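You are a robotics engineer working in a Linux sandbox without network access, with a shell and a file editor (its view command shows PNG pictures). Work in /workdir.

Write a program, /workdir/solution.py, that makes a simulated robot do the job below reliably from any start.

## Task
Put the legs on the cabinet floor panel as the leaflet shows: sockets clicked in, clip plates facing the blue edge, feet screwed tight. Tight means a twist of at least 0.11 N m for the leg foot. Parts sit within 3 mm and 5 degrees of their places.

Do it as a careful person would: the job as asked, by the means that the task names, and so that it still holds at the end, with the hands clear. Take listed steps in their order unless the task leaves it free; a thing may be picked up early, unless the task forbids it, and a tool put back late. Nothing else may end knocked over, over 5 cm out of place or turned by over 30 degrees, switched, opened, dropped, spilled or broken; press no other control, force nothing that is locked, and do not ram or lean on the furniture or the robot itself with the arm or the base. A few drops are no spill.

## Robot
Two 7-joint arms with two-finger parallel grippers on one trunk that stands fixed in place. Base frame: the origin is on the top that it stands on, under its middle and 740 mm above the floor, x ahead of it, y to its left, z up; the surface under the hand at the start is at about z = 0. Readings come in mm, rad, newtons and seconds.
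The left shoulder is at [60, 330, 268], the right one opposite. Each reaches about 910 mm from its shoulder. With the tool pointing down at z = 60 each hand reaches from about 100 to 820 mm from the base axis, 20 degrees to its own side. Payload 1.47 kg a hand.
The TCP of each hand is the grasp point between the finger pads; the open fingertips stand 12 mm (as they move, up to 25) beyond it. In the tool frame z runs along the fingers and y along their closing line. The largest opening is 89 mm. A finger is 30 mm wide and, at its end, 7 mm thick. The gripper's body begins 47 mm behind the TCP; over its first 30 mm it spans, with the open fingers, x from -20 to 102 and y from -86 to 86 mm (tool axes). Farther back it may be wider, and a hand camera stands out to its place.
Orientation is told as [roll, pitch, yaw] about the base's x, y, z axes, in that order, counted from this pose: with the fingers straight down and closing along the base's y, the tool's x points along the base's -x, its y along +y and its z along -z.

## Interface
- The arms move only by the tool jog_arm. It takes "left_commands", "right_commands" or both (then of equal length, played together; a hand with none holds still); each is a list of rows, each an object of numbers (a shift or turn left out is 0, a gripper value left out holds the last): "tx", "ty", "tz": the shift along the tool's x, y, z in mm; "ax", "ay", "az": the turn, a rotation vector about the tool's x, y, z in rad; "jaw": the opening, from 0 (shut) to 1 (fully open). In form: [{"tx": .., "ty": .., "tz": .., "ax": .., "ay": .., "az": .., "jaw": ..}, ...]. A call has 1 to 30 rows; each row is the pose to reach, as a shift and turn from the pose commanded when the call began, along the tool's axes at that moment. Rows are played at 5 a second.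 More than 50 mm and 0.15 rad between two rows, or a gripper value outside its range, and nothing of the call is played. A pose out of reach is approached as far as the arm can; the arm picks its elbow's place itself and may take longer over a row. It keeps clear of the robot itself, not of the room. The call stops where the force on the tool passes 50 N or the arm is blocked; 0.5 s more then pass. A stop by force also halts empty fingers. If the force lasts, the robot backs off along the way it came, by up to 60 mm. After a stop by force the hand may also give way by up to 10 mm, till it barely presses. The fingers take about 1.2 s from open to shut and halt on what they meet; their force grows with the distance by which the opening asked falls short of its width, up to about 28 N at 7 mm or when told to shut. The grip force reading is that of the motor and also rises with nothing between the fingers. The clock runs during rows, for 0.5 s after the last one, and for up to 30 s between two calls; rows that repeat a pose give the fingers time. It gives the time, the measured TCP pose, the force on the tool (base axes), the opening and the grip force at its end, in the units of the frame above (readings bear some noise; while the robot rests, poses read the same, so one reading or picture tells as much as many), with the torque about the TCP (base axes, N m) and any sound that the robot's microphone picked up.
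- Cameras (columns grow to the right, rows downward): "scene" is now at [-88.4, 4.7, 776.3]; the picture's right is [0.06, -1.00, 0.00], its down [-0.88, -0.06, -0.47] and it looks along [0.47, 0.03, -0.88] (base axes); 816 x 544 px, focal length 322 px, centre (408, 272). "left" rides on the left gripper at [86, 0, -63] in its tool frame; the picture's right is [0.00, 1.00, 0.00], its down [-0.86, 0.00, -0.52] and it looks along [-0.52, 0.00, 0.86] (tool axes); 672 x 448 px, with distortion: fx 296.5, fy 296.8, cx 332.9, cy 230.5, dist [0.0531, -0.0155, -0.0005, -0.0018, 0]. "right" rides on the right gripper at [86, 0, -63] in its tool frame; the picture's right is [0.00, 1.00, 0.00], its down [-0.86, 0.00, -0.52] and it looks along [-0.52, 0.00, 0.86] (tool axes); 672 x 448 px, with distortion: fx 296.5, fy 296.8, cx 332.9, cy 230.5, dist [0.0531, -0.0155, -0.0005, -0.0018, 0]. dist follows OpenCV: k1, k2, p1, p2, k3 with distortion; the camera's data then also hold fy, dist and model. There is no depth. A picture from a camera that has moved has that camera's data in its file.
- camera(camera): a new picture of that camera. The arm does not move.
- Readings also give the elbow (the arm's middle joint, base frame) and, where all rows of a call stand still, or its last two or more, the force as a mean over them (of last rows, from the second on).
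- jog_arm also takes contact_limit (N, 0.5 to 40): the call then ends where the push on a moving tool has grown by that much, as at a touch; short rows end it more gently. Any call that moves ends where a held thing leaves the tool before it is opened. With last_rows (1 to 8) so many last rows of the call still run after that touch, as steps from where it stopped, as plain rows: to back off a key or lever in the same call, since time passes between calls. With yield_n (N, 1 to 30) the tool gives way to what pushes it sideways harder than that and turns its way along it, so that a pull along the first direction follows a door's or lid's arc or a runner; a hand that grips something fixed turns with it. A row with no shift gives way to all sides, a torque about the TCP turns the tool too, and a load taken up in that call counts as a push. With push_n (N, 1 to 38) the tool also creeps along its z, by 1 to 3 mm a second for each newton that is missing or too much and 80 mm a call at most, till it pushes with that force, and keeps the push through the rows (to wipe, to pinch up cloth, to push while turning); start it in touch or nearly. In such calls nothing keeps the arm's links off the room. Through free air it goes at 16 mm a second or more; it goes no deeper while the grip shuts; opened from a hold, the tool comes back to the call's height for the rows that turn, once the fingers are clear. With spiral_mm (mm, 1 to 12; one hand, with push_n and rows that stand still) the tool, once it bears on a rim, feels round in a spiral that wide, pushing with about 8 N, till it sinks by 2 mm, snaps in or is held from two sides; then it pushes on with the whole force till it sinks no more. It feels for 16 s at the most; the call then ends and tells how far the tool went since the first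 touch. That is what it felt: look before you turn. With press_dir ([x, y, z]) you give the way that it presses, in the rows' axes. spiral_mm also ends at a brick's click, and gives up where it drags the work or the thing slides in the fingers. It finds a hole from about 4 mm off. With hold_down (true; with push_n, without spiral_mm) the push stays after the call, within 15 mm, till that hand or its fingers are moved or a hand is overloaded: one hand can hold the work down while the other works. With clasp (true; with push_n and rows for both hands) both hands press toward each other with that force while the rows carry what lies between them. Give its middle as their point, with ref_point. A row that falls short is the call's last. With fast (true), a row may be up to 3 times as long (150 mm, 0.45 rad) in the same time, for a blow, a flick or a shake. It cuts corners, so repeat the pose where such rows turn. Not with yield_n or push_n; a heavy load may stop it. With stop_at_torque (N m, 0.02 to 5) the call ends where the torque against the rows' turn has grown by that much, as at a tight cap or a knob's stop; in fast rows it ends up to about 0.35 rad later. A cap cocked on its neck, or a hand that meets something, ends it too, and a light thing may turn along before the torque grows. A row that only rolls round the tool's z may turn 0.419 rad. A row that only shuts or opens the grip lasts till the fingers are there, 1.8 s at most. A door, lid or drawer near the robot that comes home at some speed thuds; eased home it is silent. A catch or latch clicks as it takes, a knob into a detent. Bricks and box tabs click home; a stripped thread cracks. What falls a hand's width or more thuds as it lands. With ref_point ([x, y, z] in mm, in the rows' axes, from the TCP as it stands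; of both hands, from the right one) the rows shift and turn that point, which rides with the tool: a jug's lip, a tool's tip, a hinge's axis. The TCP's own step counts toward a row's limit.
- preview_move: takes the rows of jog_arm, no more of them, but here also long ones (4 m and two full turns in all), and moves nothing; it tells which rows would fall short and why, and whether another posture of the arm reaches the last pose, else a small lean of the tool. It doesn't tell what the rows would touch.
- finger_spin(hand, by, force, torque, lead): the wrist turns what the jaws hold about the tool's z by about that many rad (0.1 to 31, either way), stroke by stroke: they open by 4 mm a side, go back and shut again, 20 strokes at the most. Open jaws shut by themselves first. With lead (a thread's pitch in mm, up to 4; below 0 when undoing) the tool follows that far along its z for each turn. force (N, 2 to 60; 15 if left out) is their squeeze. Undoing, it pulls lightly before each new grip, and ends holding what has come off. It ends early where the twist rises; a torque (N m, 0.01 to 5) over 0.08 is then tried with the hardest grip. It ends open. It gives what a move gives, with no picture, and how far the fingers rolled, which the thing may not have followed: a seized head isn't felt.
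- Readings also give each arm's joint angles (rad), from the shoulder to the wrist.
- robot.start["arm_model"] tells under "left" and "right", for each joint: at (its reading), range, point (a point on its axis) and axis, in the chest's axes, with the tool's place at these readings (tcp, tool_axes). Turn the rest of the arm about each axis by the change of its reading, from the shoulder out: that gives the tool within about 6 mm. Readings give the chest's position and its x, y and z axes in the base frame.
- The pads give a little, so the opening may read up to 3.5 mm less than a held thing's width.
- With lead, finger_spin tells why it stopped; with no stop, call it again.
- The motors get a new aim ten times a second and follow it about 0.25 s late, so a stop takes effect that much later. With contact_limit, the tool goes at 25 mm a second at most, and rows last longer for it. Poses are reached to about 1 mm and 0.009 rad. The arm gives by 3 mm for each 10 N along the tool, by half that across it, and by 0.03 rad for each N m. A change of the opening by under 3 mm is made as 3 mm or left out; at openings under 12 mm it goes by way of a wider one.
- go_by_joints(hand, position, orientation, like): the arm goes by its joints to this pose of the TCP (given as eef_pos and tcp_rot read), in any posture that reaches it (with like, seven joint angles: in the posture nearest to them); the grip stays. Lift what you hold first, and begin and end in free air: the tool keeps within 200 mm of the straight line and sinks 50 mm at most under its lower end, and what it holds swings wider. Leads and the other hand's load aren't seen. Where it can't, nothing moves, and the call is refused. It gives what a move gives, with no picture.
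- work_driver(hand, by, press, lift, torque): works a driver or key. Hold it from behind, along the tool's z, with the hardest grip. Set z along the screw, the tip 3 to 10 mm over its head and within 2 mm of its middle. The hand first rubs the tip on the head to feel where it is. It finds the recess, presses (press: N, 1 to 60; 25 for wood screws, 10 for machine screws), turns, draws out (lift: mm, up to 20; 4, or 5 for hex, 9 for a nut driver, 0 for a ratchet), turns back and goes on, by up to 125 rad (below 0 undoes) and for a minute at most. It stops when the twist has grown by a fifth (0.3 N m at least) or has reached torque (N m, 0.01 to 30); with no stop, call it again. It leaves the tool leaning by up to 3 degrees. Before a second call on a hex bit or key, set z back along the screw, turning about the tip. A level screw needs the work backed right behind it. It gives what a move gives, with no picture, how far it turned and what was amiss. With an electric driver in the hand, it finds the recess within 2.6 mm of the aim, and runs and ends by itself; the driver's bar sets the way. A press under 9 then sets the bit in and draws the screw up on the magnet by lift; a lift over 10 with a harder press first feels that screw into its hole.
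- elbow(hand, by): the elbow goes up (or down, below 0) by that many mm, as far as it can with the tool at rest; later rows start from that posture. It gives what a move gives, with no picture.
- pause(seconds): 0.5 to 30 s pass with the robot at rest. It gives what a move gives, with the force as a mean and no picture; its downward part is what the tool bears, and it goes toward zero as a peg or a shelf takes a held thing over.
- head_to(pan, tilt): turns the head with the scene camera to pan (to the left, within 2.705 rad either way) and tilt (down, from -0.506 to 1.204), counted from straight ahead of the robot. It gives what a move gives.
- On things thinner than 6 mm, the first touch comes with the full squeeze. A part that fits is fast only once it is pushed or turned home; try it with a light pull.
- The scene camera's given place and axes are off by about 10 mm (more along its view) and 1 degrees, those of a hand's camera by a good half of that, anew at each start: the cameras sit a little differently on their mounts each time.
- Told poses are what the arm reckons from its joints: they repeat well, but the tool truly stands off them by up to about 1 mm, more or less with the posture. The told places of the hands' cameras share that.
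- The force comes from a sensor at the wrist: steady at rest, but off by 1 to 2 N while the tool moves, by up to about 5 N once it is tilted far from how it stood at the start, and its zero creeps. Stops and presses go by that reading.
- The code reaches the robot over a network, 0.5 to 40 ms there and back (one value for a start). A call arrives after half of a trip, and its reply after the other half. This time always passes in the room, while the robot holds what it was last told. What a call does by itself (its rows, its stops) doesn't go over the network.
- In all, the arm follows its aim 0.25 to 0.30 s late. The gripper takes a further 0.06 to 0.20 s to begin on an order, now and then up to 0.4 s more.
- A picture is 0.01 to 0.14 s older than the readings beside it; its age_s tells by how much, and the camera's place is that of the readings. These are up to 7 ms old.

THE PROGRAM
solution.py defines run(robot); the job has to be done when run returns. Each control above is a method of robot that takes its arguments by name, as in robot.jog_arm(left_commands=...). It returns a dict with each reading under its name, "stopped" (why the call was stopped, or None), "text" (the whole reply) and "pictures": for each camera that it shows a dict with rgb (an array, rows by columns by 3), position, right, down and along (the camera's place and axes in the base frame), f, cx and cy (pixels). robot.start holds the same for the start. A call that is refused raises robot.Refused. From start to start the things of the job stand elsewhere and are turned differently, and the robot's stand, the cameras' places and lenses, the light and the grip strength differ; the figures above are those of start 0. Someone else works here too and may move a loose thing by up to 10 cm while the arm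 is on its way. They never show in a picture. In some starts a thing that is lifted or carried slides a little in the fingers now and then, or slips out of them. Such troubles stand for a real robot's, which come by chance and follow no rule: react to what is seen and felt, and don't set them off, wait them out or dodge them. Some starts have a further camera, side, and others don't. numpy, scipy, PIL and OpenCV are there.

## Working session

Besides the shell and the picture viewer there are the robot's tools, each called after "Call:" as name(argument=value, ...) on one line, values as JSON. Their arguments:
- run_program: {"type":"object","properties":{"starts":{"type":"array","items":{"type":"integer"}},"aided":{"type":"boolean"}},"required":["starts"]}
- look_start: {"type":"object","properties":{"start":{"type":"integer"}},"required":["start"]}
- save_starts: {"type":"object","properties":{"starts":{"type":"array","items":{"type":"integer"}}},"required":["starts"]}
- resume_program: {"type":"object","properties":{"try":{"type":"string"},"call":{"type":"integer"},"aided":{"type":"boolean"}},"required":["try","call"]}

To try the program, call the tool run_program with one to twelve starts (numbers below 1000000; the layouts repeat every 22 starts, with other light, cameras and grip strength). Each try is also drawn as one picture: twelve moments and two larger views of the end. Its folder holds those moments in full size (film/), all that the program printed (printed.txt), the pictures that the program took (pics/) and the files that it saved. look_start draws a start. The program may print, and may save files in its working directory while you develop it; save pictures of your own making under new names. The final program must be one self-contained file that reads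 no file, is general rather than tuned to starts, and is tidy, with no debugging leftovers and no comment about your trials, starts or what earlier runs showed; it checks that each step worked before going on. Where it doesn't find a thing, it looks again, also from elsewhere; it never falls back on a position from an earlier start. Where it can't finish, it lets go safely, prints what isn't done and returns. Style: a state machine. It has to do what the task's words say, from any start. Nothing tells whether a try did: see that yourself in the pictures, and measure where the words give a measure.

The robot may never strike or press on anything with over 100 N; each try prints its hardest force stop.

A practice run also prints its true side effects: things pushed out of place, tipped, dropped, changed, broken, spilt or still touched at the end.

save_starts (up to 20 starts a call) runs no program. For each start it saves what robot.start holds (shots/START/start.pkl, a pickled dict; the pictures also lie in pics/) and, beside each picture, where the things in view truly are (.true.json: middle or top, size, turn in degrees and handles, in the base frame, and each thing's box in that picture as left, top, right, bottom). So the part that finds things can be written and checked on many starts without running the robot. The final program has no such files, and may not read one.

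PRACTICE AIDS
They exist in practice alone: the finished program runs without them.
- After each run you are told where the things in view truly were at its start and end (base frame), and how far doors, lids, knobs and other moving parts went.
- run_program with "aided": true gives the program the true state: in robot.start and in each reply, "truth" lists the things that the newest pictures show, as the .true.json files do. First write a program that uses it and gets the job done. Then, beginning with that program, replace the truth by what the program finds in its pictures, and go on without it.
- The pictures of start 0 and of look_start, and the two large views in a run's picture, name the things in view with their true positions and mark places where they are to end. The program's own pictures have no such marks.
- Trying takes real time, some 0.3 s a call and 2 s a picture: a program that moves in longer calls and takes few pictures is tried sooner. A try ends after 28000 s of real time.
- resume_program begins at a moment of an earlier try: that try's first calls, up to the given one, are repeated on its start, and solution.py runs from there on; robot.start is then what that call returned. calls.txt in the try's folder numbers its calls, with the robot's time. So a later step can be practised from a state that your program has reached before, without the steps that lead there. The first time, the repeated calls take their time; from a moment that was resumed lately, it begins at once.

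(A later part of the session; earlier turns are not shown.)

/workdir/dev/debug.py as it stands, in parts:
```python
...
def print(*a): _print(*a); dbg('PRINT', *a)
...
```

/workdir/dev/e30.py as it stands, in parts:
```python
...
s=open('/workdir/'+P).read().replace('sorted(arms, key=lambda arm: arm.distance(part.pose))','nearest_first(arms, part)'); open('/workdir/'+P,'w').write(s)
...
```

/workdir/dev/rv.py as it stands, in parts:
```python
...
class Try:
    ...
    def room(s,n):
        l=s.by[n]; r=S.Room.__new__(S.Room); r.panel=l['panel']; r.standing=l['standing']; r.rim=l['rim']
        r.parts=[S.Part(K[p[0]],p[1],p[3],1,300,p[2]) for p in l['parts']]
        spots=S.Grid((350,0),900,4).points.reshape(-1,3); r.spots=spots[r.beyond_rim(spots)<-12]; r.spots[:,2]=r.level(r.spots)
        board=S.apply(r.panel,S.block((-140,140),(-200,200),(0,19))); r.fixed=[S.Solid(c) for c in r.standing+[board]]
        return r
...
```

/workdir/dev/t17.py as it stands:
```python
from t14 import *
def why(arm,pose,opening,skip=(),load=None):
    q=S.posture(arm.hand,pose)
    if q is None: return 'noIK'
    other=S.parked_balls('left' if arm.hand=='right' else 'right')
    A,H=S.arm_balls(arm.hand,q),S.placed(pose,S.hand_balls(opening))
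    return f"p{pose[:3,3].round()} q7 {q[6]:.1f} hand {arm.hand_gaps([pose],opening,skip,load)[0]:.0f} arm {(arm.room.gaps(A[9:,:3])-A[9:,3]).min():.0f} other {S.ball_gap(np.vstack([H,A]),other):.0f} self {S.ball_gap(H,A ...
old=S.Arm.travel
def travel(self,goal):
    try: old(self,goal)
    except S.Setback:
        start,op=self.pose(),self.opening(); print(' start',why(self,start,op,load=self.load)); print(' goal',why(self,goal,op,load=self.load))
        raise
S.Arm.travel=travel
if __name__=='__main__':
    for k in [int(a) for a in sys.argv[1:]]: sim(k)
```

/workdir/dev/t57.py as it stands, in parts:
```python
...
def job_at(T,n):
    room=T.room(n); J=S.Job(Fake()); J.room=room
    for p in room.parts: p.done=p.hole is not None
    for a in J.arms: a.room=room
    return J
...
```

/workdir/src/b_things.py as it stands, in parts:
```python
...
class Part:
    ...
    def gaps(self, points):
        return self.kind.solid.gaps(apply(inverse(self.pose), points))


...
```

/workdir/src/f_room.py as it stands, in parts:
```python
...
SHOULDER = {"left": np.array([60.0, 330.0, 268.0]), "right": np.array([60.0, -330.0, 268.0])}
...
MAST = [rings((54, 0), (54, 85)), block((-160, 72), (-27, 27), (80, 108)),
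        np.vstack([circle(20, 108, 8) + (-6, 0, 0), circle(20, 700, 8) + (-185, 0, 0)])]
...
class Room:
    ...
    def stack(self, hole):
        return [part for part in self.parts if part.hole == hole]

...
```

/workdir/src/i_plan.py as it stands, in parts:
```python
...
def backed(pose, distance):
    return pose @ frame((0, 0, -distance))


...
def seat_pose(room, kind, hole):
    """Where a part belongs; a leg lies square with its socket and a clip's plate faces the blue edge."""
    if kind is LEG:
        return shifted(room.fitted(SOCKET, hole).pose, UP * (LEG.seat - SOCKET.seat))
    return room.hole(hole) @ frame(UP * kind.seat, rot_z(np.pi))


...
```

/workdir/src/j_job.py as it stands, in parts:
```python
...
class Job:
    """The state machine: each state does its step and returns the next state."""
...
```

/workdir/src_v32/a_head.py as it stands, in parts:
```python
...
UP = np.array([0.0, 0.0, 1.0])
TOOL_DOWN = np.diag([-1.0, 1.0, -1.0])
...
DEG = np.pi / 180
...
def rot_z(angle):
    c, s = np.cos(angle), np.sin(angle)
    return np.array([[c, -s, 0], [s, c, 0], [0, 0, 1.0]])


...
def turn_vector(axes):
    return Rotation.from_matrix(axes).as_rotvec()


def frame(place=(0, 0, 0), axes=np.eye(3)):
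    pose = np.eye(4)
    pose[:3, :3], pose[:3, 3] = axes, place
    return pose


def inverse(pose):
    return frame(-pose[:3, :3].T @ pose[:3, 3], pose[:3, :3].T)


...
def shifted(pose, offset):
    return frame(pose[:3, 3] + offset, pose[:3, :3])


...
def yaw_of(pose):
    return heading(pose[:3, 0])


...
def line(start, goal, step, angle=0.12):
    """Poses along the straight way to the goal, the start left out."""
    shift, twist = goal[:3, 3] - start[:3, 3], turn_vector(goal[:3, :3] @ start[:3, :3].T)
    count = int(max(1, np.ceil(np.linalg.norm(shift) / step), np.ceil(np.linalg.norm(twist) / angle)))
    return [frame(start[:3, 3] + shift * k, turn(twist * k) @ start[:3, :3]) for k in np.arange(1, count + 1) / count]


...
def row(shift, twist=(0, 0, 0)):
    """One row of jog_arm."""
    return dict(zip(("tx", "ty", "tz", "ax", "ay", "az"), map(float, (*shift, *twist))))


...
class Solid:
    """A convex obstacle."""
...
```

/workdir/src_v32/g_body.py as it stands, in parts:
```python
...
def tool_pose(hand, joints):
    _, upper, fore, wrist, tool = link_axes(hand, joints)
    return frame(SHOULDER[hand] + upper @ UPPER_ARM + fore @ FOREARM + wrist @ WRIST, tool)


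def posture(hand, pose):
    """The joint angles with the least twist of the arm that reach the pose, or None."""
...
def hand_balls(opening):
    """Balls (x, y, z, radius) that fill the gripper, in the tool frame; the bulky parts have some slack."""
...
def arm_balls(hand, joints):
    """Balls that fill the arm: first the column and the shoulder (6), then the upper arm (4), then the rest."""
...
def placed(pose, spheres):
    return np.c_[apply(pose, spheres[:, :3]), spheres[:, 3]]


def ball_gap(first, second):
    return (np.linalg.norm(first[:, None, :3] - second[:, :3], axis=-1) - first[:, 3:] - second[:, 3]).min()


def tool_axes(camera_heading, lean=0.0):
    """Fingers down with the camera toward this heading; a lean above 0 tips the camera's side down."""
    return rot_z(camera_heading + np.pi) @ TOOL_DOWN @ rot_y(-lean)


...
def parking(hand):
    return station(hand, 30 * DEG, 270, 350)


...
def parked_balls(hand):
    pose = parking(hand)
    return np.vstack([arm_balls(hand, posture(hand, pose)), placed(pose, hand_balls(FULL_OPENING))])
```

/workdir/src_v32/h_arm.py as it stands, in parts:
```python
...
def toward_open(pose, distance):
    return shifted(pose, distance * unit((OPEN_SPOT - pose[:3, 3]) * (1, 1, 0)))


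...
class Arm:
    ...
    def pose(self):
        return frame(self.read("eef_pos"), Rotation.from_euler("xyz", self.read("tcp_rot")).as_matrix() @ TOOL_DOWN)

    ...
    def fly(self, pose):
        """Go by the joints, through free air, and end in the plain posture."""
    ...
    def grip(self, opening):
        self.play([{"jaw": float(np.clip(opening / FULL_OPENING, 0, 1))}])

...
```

```bash
cd /workdir/dev && cat > t76.py <<'E'
from t57 import *
from t17 import why
T=Try('033_start114'); J=job_at(T,428); room=J.room; arm=J.arms[0]; l=T.by[428]
load=l['load'][1]; seat=S.frame(S.seat_pose(room,S.FOOT,2)[:3,3],S.rot_z(S.yaw_of(l['tool']@load))); home=seat@S.inverse(load); axis=seat[:3,3]
turned=lambda a,r: S.frame(axis+S.UP*r,S.rot_z(a))@S.frame(-axis)@home
for a in np.arange(-60,61,7.5):
    p=turned(a*S.DEG,0); print(a,arm.gaps([p],65,room.stack(2)).round(1),why(arm,p,65,room.stack(2)),None if S.posture('left',p) is None else S.posture('left',p).round(1))
print(room.standing[-1].round())
E
python t76.py
```

```text
-60.0 [63.7] p[445. 110. 150.] q7 -2.6 hand 64 arm 126 other 372 self 289 [ 1.2  0.  -0.7  2.3 -0.   0.9 -2.6]
-52.5 [63.6] p[445. 110. 150.] q7 -2.5 hand 64 arm 126 other 363 self 297 [ 1.2  0.  -0.7  2.3 -0.   0.9 -2.5]
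-45.0 [63.4] p[445. 110. 150.] q7 -2.4 hand 63 arm 126 other 354 self 307 [ 1.2  0.  -0.7  2.3 -0.   0.9 -2.4]
-37.5 [63.3] p[445. 110. 150.] q7 -2.2 hand 63 arm 126 other 347 self 318 [ 1.2  0.  -0.7  2.3 -0.   0.9 -2.2]
-30.0 [63.2] p[445. 110. 150.] q7 -2.1 hand 63 arm 126 other 342 self 321 [ 1.2  0.  -0.6  2.3 -0.   0.9 -2.1]
-22.5 [63.] p[445. 110. 150.] q7 -2.0 hand 63 arm 126 other 338 self 318 [ 1.1  0.  -0.6  2.3 -0.   0.9 -2. ]
-15.0 [62.8] p[445. 110. 150.] q7 -1.8 hand 63 arm 126 other 337 self 316 [ 1.1  0.  -0.6  2.3 -0.   0.9 -1.8]
-7.5 [62.6] p[445. 110. 150.] q7 -1.7 hand 63 arm 126 other 337 self 315 [ 1.   0.  -0.5  2.3 -0.   0.9 -1.7]
0.0 [53.6] p[445. 110. 150.] q7 -1.6 hand 54 arm 125 other 340 self 315 [ 1.   0.  -0.5  2.3 -0.   0.9 -1.6]
7.5 [53.6] p[445. 110. 150.] q7 -1.4 hand 54 arm 125 other 344 self 315 [ 0.9  0.  -0.4  2.3 -0.   0.9 -1.4]
15.0 [54.5] p[445. 110. 150.] q7 -1.3 hand 54 arm 125 other 350 self 316 [ 0.9  0.  -0.4  2.3 -0.   0.9 -1.3]
22.5 [54.9] p[445. 110. 150.] q7 -1.2 hand 55 arm 125 other 358 self 318 [ 0.8  0.  -0.3  2.3 -0.   0.9 -1.2]
30.0 [55.] p[445. 110. 150.] q7 -1.0 hand 55 arm 125 other 367 self 318 [ 0.8  0.  -0.3  2.3 -0.   0.9 -1. ]
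37.5 [54.6] p[445. 110. 150.] q7 -0.9 hand 55 arm 124 other 377 self 317 [ 0.7  0.  -0.2  2.3 -0.   0.9 -0.9]
45.0 [53.8] p[445. 110. 150.] q7 -0.8 hand 54 arm 124 other 388 self 316 [ 0.7  0.  -0.1  2.3 -0.   0.9 -0.8]
52.5 [53.6] p[445. 110. 150.] q7 -0.7 hand 54 arm 124 other 385 self 316 [ 0.6  0.  -0.1  2.3 -0.   0.9 -0.7]
60.0 [61.1] p[445. 110. 150.] q7 -0.5 hand 61 arm 124 other 382 self 315 [ 0.5  0.  -0.   2.3 -0.   0.9 -0.5]
[[ 513. -262.    0.]
 [ 513.  158.    0.]
 [ 706. -262.    0.]
 [ 706.  158.    0.]
 [ 647. -262.  265.]
 [ 647.  158.  265.]
 [ 651. -262.  265.]
 [ 651.  158.  265.]]
```

```bash
cd /workdir/dev && cat >> t76.py <<'E'
for r in range(0,22,2):
    q=S.posture('left',turned(0,r)); print(r,None if q is None else q.round(2))
E
python t76.py | tail -11; sed -n 395,470p /workdir/runs/033_start116/debug.txt | grep -v " look$" | cut -c1-210
```

```text
0 [ 0.99  0.02 -0.47  2.26 -0.    0.87 -1.57]
2 [ 1.08  0.02 -0.55  2.26 -0.    0.88 -1.57]
4 [ 1.19  0.01 -0.67  2.25 -0.    0.88 -1.57]
6 [ 1.34  0.01 -0.82  2.25 -0.    0.89 -1.57]
8 None
10 None
12 None
14 None
16 None
18 [-0.25 -0.01  0.77  2.23 -0.    0.92 -1.57]
20 [-0.12 -0.02  0.64  2.23 -0.    0.93 -1.57]
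== aim cpu58
   285 t454 l jog5  [570.5 281.3 285.0] [-0.4 -0.1 179.4] F[0.2 -0.1 -0.7] T[0.00 0.03 -0.01] op38.0  
   286 t456 l go_  [444.5 109.1 194.1] [-0.6 0.3 97.0] F[0.2 -0.2 -0.7] T[0.01 0.04 0.01] op38.0  
  load leg s0.86 in tool [-0.0, 0.72, 75.07] ax[0.2, -0.4] yaw-23.3 moved [0.3, -0.1, 0.0] [0.0, 0.1, -1.2]
  panel [0.18, 0.07, -0.02] -0.03
  fitted socket 2 s1.00 off [0.1, 0.1, -0.3] [-0.1, 0.0, -0.1]
== insert cpu58
   288 t460 l jog3 cont8 [445.0 110.5 121.7] [-0.3 0.2 98.2] F[-0.1 -0.3 -0.3] T[0.03 -0.01 0.00] op38.0  
   289 t461 l jog2  [445.9 109.3 122.7] [-0.4 0.2 98.2] F[0.0 -0.2 -0.4] T[0.01 0.02 0.01] op38.0  
   290 t462 l jog2  [444.7 110.6 122.4] [-0.4 0.2 98.2] F[0.1 -0.2 -0.6] T[0.01 0.03 0.01] op38.0  
   291 t463 l jog2  [444.7 109.5 122.1] [-0.4 0.2 98.2] F[0.1 -0.2 -0.6] T[0.01 0.02 0.00] op38.0  
   292 t468 l jog24 cont8 [444.6 109.4 101.4] [-0.4 0.0 98.3] F[-1.7 0.6 5.2] T[0.13 0.05 0.04] op38.0  
== let_go cpu58
   293 t469 l jog2  [444.6 109.4 101.4] [-0.4 0.1 98.3] F[-1.0 0.2 3.6] T[0.11 0.02 0.03] op38.0  
   294 t470 l jog1  [444.8 109.4 100.2] [-0.4 0.1 98.3] F[-0.2 0.1 0.6] T[-0.01 -0.03 0.00] op47.6  
   295 t472 l jog4  [444.5 109.6 190.2] [-0.4 0.1 98.3] F[0.2 0.0 0.1] T[0.01 0.03 0.01] op47.6  
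== check cpu58
  panel [0.22, 0.2, 0.03] -0.04
  fitted leg 2 s0.92 off [0.1, 0.0, 0.1] [-0.0, 0.2, 0.0]
== choose cpu58
  loose [('f', 367.0, 455.0, 0.9), ('c', 134.0, 258.0, 0.8), ('f', 270.0, 191.0, 0.9), ('f', 248.0, -287.0, 1.0), ('c', 256.0, -364.0, 0.9), ('f', 290.0, -471.0, 0.9)]
== pick cpu59 left clip [134.4, 257.5, 0.0] hole None lean 30 room 16 op 62
   297 t474 l jog1  [444.6 109.5 190.2] [-0.4 0.1 98.3] F[0.1 0.2 0.7] T[-0.03 0.02 0.01] op61.6  
   298 t475 l jog1  [444.5 109.7 215.3] [-0.4 0.1 98.3] F[-0.1 0.2 0.5] T[-0.03 -0.02 0.01] op61.6  
   299 t477 l go_  [195.5 254.3 119.2] [-0.1 -30.0 177.2] F[0.0 -0.3 0.6] T[0.04 0.03 -0.01] op61.6  
   301 t480 l jog3 cont8 [163.0 256.5 62.4] [-0.1 -30.0 176.9] F[-0.1 -0.3 0.7] T[0.04 0.01 -0.03] op61.6  
   303 t481 l jog1  [162.9 255.1 62.5] [-0.1 -30.0 177.7] F[0.0 -0.2 0.7] T[0.03 0.02 -0.01] op61.6  
   304 t482 l jog2  [163.0 256.0 62.2] [-0.1 -30.0 177.6] F[0.1 -0.3 0.4] T[0.05 0.05 -0.03] op61.6  
   305 t484 l jog9 cont6 [156.1 256.6 50.4] [-0.1 -30.0 177.6] F[0.1 0.3 0.1] T[-0.04 0.00 0.03] op61.6  
   306 t485 l jog1  [156.1 256.6 50.4] [-0.1 -30.0 177.6] F[0.1 0.1 0.2] T[-0.02 0.01 0.01] op0.0  
PRINT Setback: the fingers did not close on the clip
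== recover cpu60
  joints left [0.344, -0.429, 0.037, 3.033, 0.208, 1.047, 0.182]
   307 t487 l jog6  [156.1 257.0 139.9] [0.0 -30.0 177.6] F[0.0 0.0 -0.3] T[0.00 0.01 0.01] op0.0  
   308 t489 l jog1  [156.2 257.0 140.1] [-0.1 -30.0 177.6] F[0.0 0.2 -0.1] T[-0.04 0.00 0.02] op88.4  
== choose cpu60
  loose [('f', 367.0, 455.0, 0.9), ('c', 135.0, 257.0, 0.9, '?'), ('f', 270.0, 191.0, 0.9), ('f', 248.0, -287.0, 1.0), ('c', 256.0, -364.0, 0.9), ('f', 290.0, -471.0, 0.9)]
== inspect cpu60
   309 t490 l jog1  [156.2 257.0 140.1] [-0.1 -30.0 177.6] F[0.0 0.3 -0.1] T[-0.04 0.01 0.03] op88.4  
   310 t492 l jog4  [218.1 192.8 180.7] [0.0 -30.0 177.6] F[-0.2 0.0 0.2] T[-0.01 -0.04 0.01] op88.4  
   311 t495 l go_  [162.6 234.5 145.1] [0.0 -15.0 140.9] F[0.0 0.2 0.2] T[-0.02 -0.04 0.03] op88.4  
   313 t496 l jog1  [162.7 234.5 145.1] [0.0 -15.0 141.0] F[-0.1 0.2 0.2] T[-0.02 -0.03 0.03] op88.4  
   314 t498 l go_  [166.1 153.1 171.6] [0.3 -30.1 50.7] F[-0.1 0.5 0.0] T[-0.04 -0.05 0.05] op88.4  
   315 t502 l jog4 cont8 [90.2 202.2 130.8] [0.1 -30.0 51.0] F[0.2 0.2 0.2] T[-0.01 -0.01 0.06] op88.4  
   317 t504 l jog1  [90.1 201.9 131.0] [-0.6 -29.8 51.4] F[0.0 0.1 0.3] T[0.00 -0.04 0.06] op88.4  
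   318 t506 l jog4  [165.3 153.0 170.2] [-0.2 -30.1 51.3] F[0.1 0.4 0.3] T[-0.05 -0.02 0.05] op88.4  
   319 t511 l go_  [83.0 194.6 125.3] [0.2 34.8 -128.9] F[0.1 0.9 0.6] T[-0.11 -0.02 0.03] op88.4  
== choose cpu66
  loose [('f', 367.0, 455.0, 0.9), ('f', 270.0, 191.0, 0.9), ('f', 248.0, -287.0, 1.0), ('c', 256.0, -364.0, 0.9), ('f', 290.0, -471.0, 0.9), ('c', 135.0, 257.0, 0.7)]
== pick cpu67 left clip [134.8, 256.8, -0.2] hole None lean 30 room 14 op 70
   321 t517 l jog1  [82.9 194.9 124.5] [0.2 34.9 -129.0] F[0.1 0.3 0.1] T[-0.01 -0.03 0.06] op69.5  
   322 t522 l go_  [194.3 145.1 158.1] [-0.1 -30.1 71.0] F[0.0 0.2 0.2] T[-0.01 -0.04 0.06] op69.5  
   323 t526 l jog4 cont8 [121.7 198.3 118.3] [-0.2 -30.1 70.6] F[0.1 0.2 0.4] T[-0.02 -0.02 0.06] op69.5  
   325 t530 l jog3 cont8 [132.3 231.1 52.9] [0.4 -30.0 69.8] F[0.1 0.3 0.3] T[-0.02 -0.02 0.06] op69.5  
   327 t531 l jog1  [132.2 231.3 52.8] [0.4 -30.0 69.8] F[0.1 0.2 0.2] T[-0.01 -0.02 0.07] op69.5  
   328 t532 l jog2  [132.2 231.2 52.8] [0.4 -30.0 69.8] F[0.2 0.2 0.4] T[-0.01 0.00 0.07] op69.5  
   329 t533 l jog2  [132.2 231.2 52.8] [0.4 -30.0 69.8] F[0.2 0.3 0.5] T[-0.04 -0.01 0.07] op69.5  
   330 t534 l jog2  [132.2 231.2 52.8] [0.4 -30.0 69.8] F[0.2 0.3 0.3] T[-0.03 -0.01 0.07] op69.5  
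   331 t534 l jog7 cont6 [132.2 231.2 52.8] [0.4 -30.0 69.8] F[-0.1 0.1 -0.1] T[0.00 -0.01 -0.00] op69.5  
   332 t536 l jog1  [132.2 231.2 52.8] [0.4 -30.0 69.8] F[-0.1 0.1 0.0] T[-0.01 0.00 -0.01] op0.0  
PRINT Setback: the fingers did not close on the clip
== recover cpu68
  joints left [1.323, -0.522, 0.066, 3.089, -0.26, 1.047, -0.363]
   333 t538 l jog7  [131.6 232.0 143.7] [0.2 -29.6 69.9] F[-0.2 0.1 -0.2] T[0.00 -0.03 -0.02] op0.0  
   334 t540 l jog1  [131.8 232.4 143.5] [0.2 -29.7 69.9] F[-0.2 0.0 -0.4] T[0.03 -0.03 -0.02] op88.8  
== choose cpu68
  loose [('f', 367.0, 455.0, 0.9), ('f', 270.0, 191.0, 0.9), ('f', 248.0, -287.0, 1.0), ('c', 256.0, -364.0, 0.9), ('f', 290.0, -471.0, 0.9), ('c', 134.0, 257.0, 0.8, '?')]
```

```bash
cd /workdir/runs/033_start116 && sed -n '303,307p;328,332p' calls.txt | cut -c1-600; grep -B2 -A2 "did not close" debug.txt | grep -v "^==\|PRINT\|^--" | grep -v "jog1 " | cut -c1-130 | awk 'NR%2{printf "%s ",$0;next}1' | sed -e 's/F\[[^]]*\] T\[[^]]*\]//' -e 's/  */ /g'
```

```text
303 481.2 s jog_arm
304 482.1 s jog_arm
305 483.7 s jog_arm
306 485.2 s jog_arm
307 487.0 s jog_arm
328 531.9 s jog_arm
329 532.8 s jog_arm
330 533.8 s jog_arm
331 534.5 s jog_arm
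332 536.3 s jog_arm
 305 t484 l jog9 cont6 [156.1 256.6 50.4] [-0.1 -30.0 177.6] op61.6 joints left [0.344, -0.429, 0.037, 3.033, 0.208, 1.047, 0.182]
 331 t534 l jog7 cont6 [132.2 231.2 52.8] [0.4 -30.0 69.8] op69.5 joints left [1.323, -0.522, 0.066, 3.089, -0.26, 1.047, -0.363]
 352 t572 l jog7 cont6 [134.7 233.3 52.5] [0.4 29.8 -108.4] op69.9 joints left [1.14, -0.546, 0.286, 3.101, -0.138, 1.023, 2.7]
 377 t616 l jog9 cont6 [156.1 256.5 50.1] [-0.1 -29.7 177.7] op62.0 joints left [0.354, -0.436, 0.028, 3.039, 0.202, 1.042, 0.188]
 456 t763 l jog9 cont6 [155.8 256.0 49.5] [-0.4 -30.0 177.8] op62.0 joints left [0.351, -0.424, 0.042, 3.033, 0.208, 1.04, 0.188]
 477 t800 l jog9 cont6 [156.4 256.0 50.1] [-0.1 -30.3 177.8] op62.0 joints left [0.353, -0.421, 0.026, 3.03, 0.204, 1.045, 0.187]
 500 t843 l jog9 cont6 [156.7 256.7 50.6] [-0.1 -30.0 177.9] op62.0 joints left [0.347, -0.431, 0.023, 3.035, 0.204, 1.045, 0.178]
 524 t881 l jog9 cont6 [155.5 256.2 49.9] [-0.1 -30.0 177.4] op62.0 joints left [0.354, -0.429, 0.031, 3.035, 0.204, 1.045, 0.185]
 548 t925 l jog9 cont6 [156.0 255.9 50.9] [-0.1 -30.0 177.4] op61.6 joints left [0.354, -0.429, 0.03, 3.033, 0.204, 1.049, 0.185]
 571 t969 l jog9 cont6 [155.6 255.5 50.9] [-0.3 -30.1 177.6] op62.0 joints left [0.356, -0.424, 0.035, 3.032, 0.206, 1.045, 0.19]
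 596 t1010 l jog9 cont6 [155.8 255.9 51.0] [0.4 -30.4 177.3] op62.0 joints left [0.358, -0.424, 0.017, 3.032, 0.202, 1.049, 0.18]
 654 t1109 l jog9 cont6 [156.7 256.6 51.1] [-0.1 -30.1 177.4] op62.0 joints left [0.351, -0.428, 0.03, 3.03, 0.201, 1.051, 0.183]
 679 t1155 l jog7 cont6 [132.8 231.6 54.9] [-0.3 -30.2 70.0] op69.5 joints left [1.244, -0.539, 0.18, 3.093, -0.201, 1.047, -0.4]
 700 t1187 l jog7 cont6 [134.4 233.4 51.5] [0.4 30.3 -108.1] op69.5 joints left [1.206, -0.52, 0.197, 3.094, -0.195, 1.026, 2.751]
 728 t1242 l jog9 cont6 [155.0 255.0 49.7] [0.2 -30.1 177.3] op62.0 joints left [0.426, -0.426, -0.052, 3.037, 0.173, 1.037, 0.211]
 749 t1278 l jog9 cont6 [155.7 255.1 50.2] [0.0 -29.7 177.8] op61.6 joints left [0.351, -0.438, 0.038, 3.04, 0.211, 1.044, 0.188]
 774 t1322 l jog9 cont6 [156.2 256.3 49.5] [-0.5 -29.6 177.6] op62.0 joints left [0.356, -0.433, 0.035, 3.039, 0.202, 1.038, 0.194]
 799 t1361 l jog9 cont6 [156.8 256.8 51.3] [-0.5 -30.0 177.8] op61.6 joints left [0.351, -0.429, 0.033, 3.03, 0.199, 1.051, 0.192]
 824 t1406 l jog9 cont6 [155.7 256.4 48.9] [0.0 -30.0 177.6] op62.0 joints left [0.36, -0.424, 0.023, 3.035, 0.202, 1.038, 0.187]
 846 t1446 l jog9 cont6 [157.9 258.6 52.7] [-0.5 -30.1 178.4] op61.6 joints left [0.33, -0.436, 0.04, 3.03, 0.199, 1.059, 0.188]
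 950 t1613 l jog9 cont6 [156.7 258.3 52.5] [-0.1 -30.0 177.6] op61.6 joints left [0.33, -0.438, 0.04, 3.032, 0.202, 1.058, 0.178]
 974 t1651 l jog9 cont6 [131.9 231.5 59.6] [0.1 -30.0 70.6] op69.9 joints left [1.244, -0.565, 0.176, 3.087, -0.187, 1.075, -0.41]
 1031 t1749 l jog9 cont6 [157.8 259.1 53.3] [0.0 -30.2 177.8] op62.0 joints left [0.325, -0.435, 0.04, 3.028, 0.199, 1.063, 0.175]
 1057 t1793 l jog9 cont6 [131.4 231.5 59.6] [-0.1 -30.1 70.3] op69.9 joints left [1.248, -0.565, 0.182, 3.089, -0.187, 1.075, -0.41]
 1115 t1887 l jog9 cont6 [157.7 258.8 53.7] [0.1 -29.9 177.5] op62.0 joints left [0.33, -0.445, 0.04, 3.032, 0.199, 1.065, 0.18]
 1140 t1928 l jog8 cont6 [131.9 231.4 59.0] [0.3 -29.7 70.2] op69.9 joints left [1.246, -0.569, 0.171, 3.091, -0.187, 1.072, -0.417]
 1162 t1964 l jog8 cont6 [133.8 231.7 42.9] [0.1 40.1 -108.5] op69.9 joints left [1.349, -0.223, 0.087, 2.964, -0.318, 1.061, 2.925]
```

```bash
cd /workdir/runs/033_start117 && sed -n '478,512p' debug.txt | grep -v " look$" | cut -c1-220; grep -n "fell short" -B12 debug.txt | head -30 | cut -c1-200
```

```text
   347 t563 r jog5  [79.4 -230.2 39.0] [-0.1 -30.1 -126.8] F[-0.3 0.0 -0.1] T[0.00 -0.05 0.02] op48.1  
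PRINT Setback: the right arm did not arrive: it fell short
== recover cpu51
  joints right [1.155, -0.433, -0.002, 3.086, 0.134, 1.009, 0.124]
   348 t564 r jog6  [79.5 -230.2 39.9] [-0.1 -30.1 -126.8] F[-0.4 0.0 -0.2] T[-0.01 -0.05 0.02] op48.1  
   349 t565 r jog15 cont8 [79.6 -230.1 39.9] [-0.1 -30.1 -126.8] F[-0.3 -0.1 -0.1] T[0.01 -0.04 0.01] op48.1  
== put_down cpu51
PRINT Setback: the right arm has no free way
== recover cpu52
  joints right [1.155, -0.438, -0.002, 3.084, 0.134, 1.014, 0.124]
   350 t566 r jog6  [79.5 -230.1 39.9] [-0.1 -30.1 -126.8] F[-0.3 -0.1 0.0] T[0.01 -0.05 0.02] op48.1  
   351 t567 r jog15 cont8 [79.6 -230.1 39.9] [-0.1 -30.1 -126.8] F[-0.2 -0.1 -0.1] T[0.01 -0.04 0.01] op48.1  
== put_down cpu52
PRINT Setback: the right arm has no free way
== recover cpu53
  joints right [1.155, -0.438, -0.002, 3.084, 0.134, 1.014, 0.124]
   352 t569 r jog6  [79.5 -230.1 39.9] [-0.1 -30.1 -126.8] F[-0.2 -0.1 -0.2] T[0.00 -0.03 0.01] op48.1  
   353 t570 r jog15 cont8 [79.5 -230.1 39.9] [-0.1 -30.1 -126.8] F[-0.3 -0.1 -0.1] T[0.00 -0.04 0.02] op48.1  
== put_down cpu53
PRINT Setback: the right arm has no free way
== recover cpu54
  joints right [1.155, -0.438, -0.002, 3.084, 0.134, 1.014, 0.124]
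   354 t571 r jog6  [79.6 -230.1 39.9] [-0.1 -30.1 -126.8] F[-0.2 0.0 -0.1] T[0.00 -0.03 0.01] op48.1  
   355 t572 r jog15 cont8 [79.5 -230.1 39.9] [-0.1 -30.1 -126.8] F[-0.2 0.0 -0.2] T[-0.01 -0.03 0.01] op48.1  
== put_down cpu54
PRINT Setback: the right arm has no free way
== recover cpu55
  joints right [1.155, -0.438, -0.002, 3.084, 0.134, 1.014, 0.124]
   356 t574 r jog6  [79.6 -230.1 39.9] [-0.1 -30.1 -126.8] F[-0.2 -0.1 -0.1] T[0.01 -0.04 0.01] op48.1  
   357 t574 r jog15 cont8 [79.5 -230.1 39.9] [-0.1 -30.1 -126.8] F[-0.3 -0.1 -0.1] T[0.01 -0.04 0.01] op48.1  
== put_down cpu55
PRINT Setback: the right arm has no free way
== recover cpu56
  joints right [1.155, -0.438, -0.002, 3.084, 0.134, 1.014, 0.124]
   358 t576 r jog6  [79.5 -230.1 39.9] [-0.1 -30.1 -126.8] F[-0.3 0.0 -0.1] T[-0.01 -0.04 0.02] op48.1  
467-   337 t549 l go_  [293.9 465.3 349.5] [0.3 0.1 -149.8] F[0.0 0.2 -0.1] T[-0.02 0.00 0.00] op88.8  
468-== pick cpu51 right clip [74.1, -236.5, 0.0] hole None lean 30 room 15 op 62
469-   338 t550 r jog1  [293.8 -464.9 350.0] [0.0 -0.1 150.0] F[0.1 0.1 0.3] T[0.00 0.00 0.00] op62.3  
470-   339 t552 r go_  [110.6 -186.7 143.9] [-0.1 -30.0 -126.7] F[0.4 -0.2 0.3] T[0.05 -0.01 -0.13] op62.3  
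471-   340 t554 r jog1 cont8 [111.0 -188.0 120.4] [-0.2 -30.0 -126.9] F[0.4 0.0 0.5] T[0.03 -0.02 -0.13] op62.3  
472-   341 look
473-   342 t558 r jog3 cont8 [90.5 -217.4 59.3] [0.3 -29.8 -127.0] F[0.2 -0.1 0.4] T[0.04 -0.03 -0.12] op62.3  
474-   343 look
475-   344 t558 r jog1  [88.6 -217.7 59.5] [-0.1 -30.1 -126.8] F[0.2 0.0 0.3] T[0.02 -0.03 -0.12] op62.3  
476-   345 t561 r jog8 cont6 [79.3 -230.3 32.9] [-0.2 -30.1 -126.8] F[0.1 0.1 0.1] T[-0.01 0.00 0.01] op62.3  
477-   346 t562 r jog1  [79.2 -230.2 32.9] [-0.1 -30.1 -126.8] F[0.0 0.1 0.2] T[-0.01 0.00 0.01] op48.1  
478-   347 t563 r jog5  [79.4 -230.2 39.0] [-0.1 -30.1 -126.8] F[-0.3 0.0 -0.1] T[0.00 -0.05 0.02] op48.1  
479:PRINT Setback: the right arm did not arrive: it fell short
```

```bash
cd /workdir/dev && cat mk.sh; python - <<'E'
import pickle,glob
d=pickle.load(open(sorted(glob.glob('/workdir/shots/*/start.pkl'))[0],'rb'))
for j in d['arm_model']['left'].items(): print(j)
E
cat > x44.py <<'E'

def run(robot):
    J = Job(robot); arm = J.arms[0]
    def pose_of(p, e): return frame(p, Rotation.from_euler('xyz', np.array(e) * DEG).as_matrix() @ TOOL_DOWN)
    arm.fly(parking('left'))
    for p, e, op in (([156.1, 256.6, 50.4], [0, -30, 177.6], 62), ([132.2, 231.2, 52.8], [0, -30, 69.8], 70)):
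        stall = pose_of(p, e)
        arm.grip(op)
        arm.fly(shifted(backed(stall, 100), UP * 100))
        steps = [inverse(arm.pose()) @ backed(stall, d) for d in (100, 50, 20, 10, 0, -10, -20, -30)]
        t = time.time()
        r = robot.preview_move(left_commands=[row(s[:3, 3], turn_vector(s[:3, :3])) for s in steps])
        print({k: v for k, v in r.items() if k != 'pictures'}, time.time() - t)
        r = robot.preview_move(left_commands=[row(s[:3, 3], turn_vector(s[:3, :3])) for s in steps[:3]])
        print(r['text'])
E
./mk.sh x44.py
```

```text
#!/bin/sh
cd /workdir; cat src/*.py dev/debug.py dev/$1 > solution.py; python3 -m py_compile solution.py
('at', [0.66567, -0.35727, -0.27943, 2.2143, -0.10105, 1.27339, -2.70858])
('range', [[-3.05433, 3.05433], [-2.02458, 2.05949], [-3.05433, 3.05433], [-0.05236, 3.15905], [-3.05433, 3.05433], [-1.65806, 3.10669], [-3.05433, 3.05433]])
('point', [[60.0, 330.0, 0.0], [60.0, 330.0, 0.0], [-20.6, 393.3, 274.5], [25.5, 375.5, 292.2], [346.6, 235.8, 265.5], [346.6, 235.8, 265.5], [415.6, 203.9, 168.5]])
('axis', [[0.0, 0.0, -1.0], [0.6175, 0.7866, 0.0], [0.2751, -0.216, -0.9368], [0.3904, 0.9156, -0.0964], [-0.8679, 0.401, 0.2932], [0.4194, 0.9078, 0.0], [0.0002, -0.0001, 1.0]])
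('slides', [False, False, False, False, False, False, False])
('tcp', [415.5, 203.9, 18.7])
('tool_axes', [[-1.0, -0.0003, 0.0002], [-0.0003, 1.0, 0.0001], [-0.0002, 0.0001, -1.0]])
```

Call:
run_program(starts=[116])

```text
start 116: the program ran to its end; ended at 10 s after 9 calls; force stops 0; side effects: none; picture: runs/034_start116/film.png
truly, at the start (base frame, mm): cabinet leg middle [372.0, 326.0, 52.0], turned -124.0 degrees; toe kick clip middle [142.0, 255.0, 10.0], turned 71.0 degrees; cabinet leg middle [323.0, -265.0, 52.0], turned 77.0 degrees; toe kick clip middle [250.0, -363.0, 10.0], turned -88.0 degrees; cabinet leg middle [570.0, 281.0, 52.0], turned -157.0 degrees; cabinet leg middle [530.0, -510.0, 52.0], turned -51.0 degrees; leg socket middle [483.0, 258.0, 18.0], turned -148.0 degrees; leg foot middle [367.0, 455.0, 19.0], turned 71.0 degrees; leg socket middle [419.0, -377.0, 18.0], turned 164.0 degrees; leg foot middle [290.0, -471.0, 19.0], turned -77.0 degrees; leg socket middle [97.0, 106.0, 18.0], turned 136.0 degrees; leg foot middle [270.0, 191.0, 19.0], turned -149.0 degrees; leg socket middle [384.0, -556.0, 18.0], turned -132.0 degrees; leg foot middle [248.0, -287.0, 19.0], turned -19.0 degrees; leaflet middle [614.0, -41.0, 133.0], turned -87.0 degrees
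truly, at the end (base frame, mm): cabinet leg middle [372.0, 326.0, 52.0], turned -124.0 degrees; toe kick clip middle [142.0, 255.0, 10.0], turned 71.0 degrees; cabinet leg middle [323.0, -265.0, 52.0], turned 77.0 degrees; toe kick clip middle [250.0, -363.0, 10.0], turned -88.0 degrees; cabinet leg middle [570.0, 281.0, 52.0], turned -157.0 degrees; cabinet leg middle [530.0, -510.0, 52.0], turned -51.0 degrees; leg socket middle [483.0, 258.0, 18.0], turned -148.0 degrees; leg foot middle [367.0, 455.0, 19.0], turned 71.0 degrees; leg socket middle [419.0, -377.0, 18.0], turned 164.0 degrees; leg foot middle [290.0, -471.0, 19.0], turned -77.0 degrees; leg socket middle [97.0, 106.0, 18.0], turned 136.0 degrees; leg socket middle [384.0, -556.0, 18.0], turned -132.0 degrees; leg foot middle [248.0, -287.0, 19.0], turned -19.0 degrees
{'stopped': None, 'text': "left hand would fall short: row 6, 7, 8 (row 6: the arm would meet the robot's body; short by 9.0 mm and 0.0 rad; no clear posture reaches the last pose from here)", 'left hand would fall short': "row 6, 7, 8 (row 6: the arm would meet the robot's body; short by 9.0 mm and 0.0 rad; no clear posture reaches the last pose from here)"} 0.34066009521484375
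every row is in reach
{'stopped': None, 'text': "left hand would fall short: row 6, 7, 8 (row 6: the arm would meet the robot's body; short by 11.0 mm and 0.0 rad; no clear posture reaches the last pose from here)", 'left hand would fall short': "row 6, 7, 8 (row 6: the arm would meet the robot's body; short by 11.0 mm and 0.0 rad; no clear posture reaches the last pose from here)"} 0.1770782470703125
every row is in reach
```

```bash
cd /workdir/dev && cat > x45.py <<'E'

def run(robot):
    J = Job(robot); arm = J.arms[0]; rng = np.random.default_rng(1); out = []
    for a in J.arms: a.fly(parking(a.hand))
    q0 = posture('left', parking('left'))
    for op, count in ((62, 700), (89, 200), (5, 200)):
        arm.grip(op); n = 0
        while n < count:
            where = rng.choice(3, p=[.6, .25, .15])
            centre = [SHOULDER['left'][:2], (0, 0), SHOULDER['right'][:2]][where]
            ang = rng.uniform(-np.pi, np.pi); r = rng.uniform(60, 200)
            place = np.r_[centre + r * np.array([np.cos(ang), np.sin(ang)]), rng.choice([30, 30, 50, 80, 130, 160])]
            goal = frame(place, tool_axes(rng.uniform(-np.pi, np.pi), rng.choice([0, 20, -20, 30, -30, 40, -40, 50]) * DEG))
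            hover = backed(goal, 100)
            q = posture('left', hover)
            if q is None or posture('left', goal) is None or place[0] < -60: continue
            spheres = placed(hover, hand_balls(op)); A = arm_balls('left', q)
            if ball_gap(spheres, A[:10]) < 10 or ball_gap(np.vstack([spheres, A]), parked_balls('right')) < 10: continue
            if min((Solid(m).gaps(spheres[:, :3]) - spheres[:, 3]).min() for m in MAST) < 10: continue
            high = posture('left', toward_open(shifted(hover, UP * 130), 90))
            if high is None: continue
            poses = [tool_pose('left', j) for j in np.linspace(q0, high, 11)[1:]] + line(toward_open(shifted(hover, UP * 130), 90), hover, 40)[-4:]
            poses += [backed(goal, d) for d in range(90, -11, -10)]
            steps = [inverse(arm.pose()) @ p for p in poses]
            try: text = robot.preview_move(left_commands=[row(s[:3, 3], turn_vector(s[:3, :3])) for s in steps])['text']
            except robot.Refused as e: text = 'refused ' + str(e)
            out.append((op, where, poses, text)); n += 1
    pickle.dump(out, open('prev.pkl', 'wb'))
E
./mk.sh x45.py
```

```text
(no output)
```

Call:
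run_program(starts=[116])

```text
start 116: the program ran to its end; ended at 42 s after 1105 calls; force stops 0; side effects: none; picture: runs/035_start116/film.png
truly, at the start (base frame, mm): cabinet leg middle [372.0, 326.0, 52.0], turned -124.0 degrees; toe kick clip middle [142.0, 255.0, 10.0], turned 71.0 degrees; cabinet leg middle [323.0, -265.0, 52.0], turned 77.0 degrees; toe kick clip middle [250.0, -363.0, 10.0], turned -88.0 degrees; cabinet leg middle [570.0, 281.0, 52.0], turned -157.0 degrees; cabinet leg middle [530.0, -510.0, 52.0], turned -51.0 degrees; leg socket middle [483.0, 258.0, 18.0], turned -148.0 degrees; leg foot middle [367.0, 455.0, 19.0], turned 71.0 degrees; leg socket middle [419.0, -377.0, 18.0], turned 164.0 degrees; leg foot middle [290.0, -471.0, 19.0], turned -77.0 degrees; leg socket middle [97.0, 106.0, 18.0], turned 136.0 degrees; leg foot middle [270.0, 191.0, 19.0], turned -149.0 degrees; leg socket middle [384.0, -556.0, 18.0], turned -132.0 degrees; leg foot middle [248.0, -287.0, 19.0], turned -19.0 degrees; leaflet middle [614.0, -41.0, 133.0], turned -87.0 degrees
truly, at the end (base frame, mm): cabinet leg middle [372.0, 326.0, 52.0], turned -124.0 degrees; toe kick clip middle [142.0, 255.0, 10.0], turned 71.0 degrees; cabinet leg middle [323.0, -265.0, 52.0], turned 77.0 degrees; toe kick clip middle [250.0, -363.0, 10.0], turned -88.0 degrees; cabinet leg middle [570.0, 281.0, 52.0], turned -157.0 degrees; cabinet leg middle [530.0, -510.0, 52.0], turned -51.0 degrees; leg socket middle [483.0, 258.0, 18.0], turned -148.0 degrees; leg foot middle [367.0, 455.0, 19.0], turned 71.0 degrees; leg socket middle [419.0, -377.0, 18.0], turned 164.0 degrees; leg foot middle [290.0, -471.0, 19.0], turned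 -77.0 degrees; leg socket middle [97.0, 106.0, 18.0], turned 136.0 degrees; leg foot middle [270.0, 191.0, 19.0], turned -149.0 degrees; leg socket middle [384.0, -556.0, 18.0], turned -132.0 degrees; leg foot middle [248.0, -287.0, 19.0], turned -19.0 degrees
```

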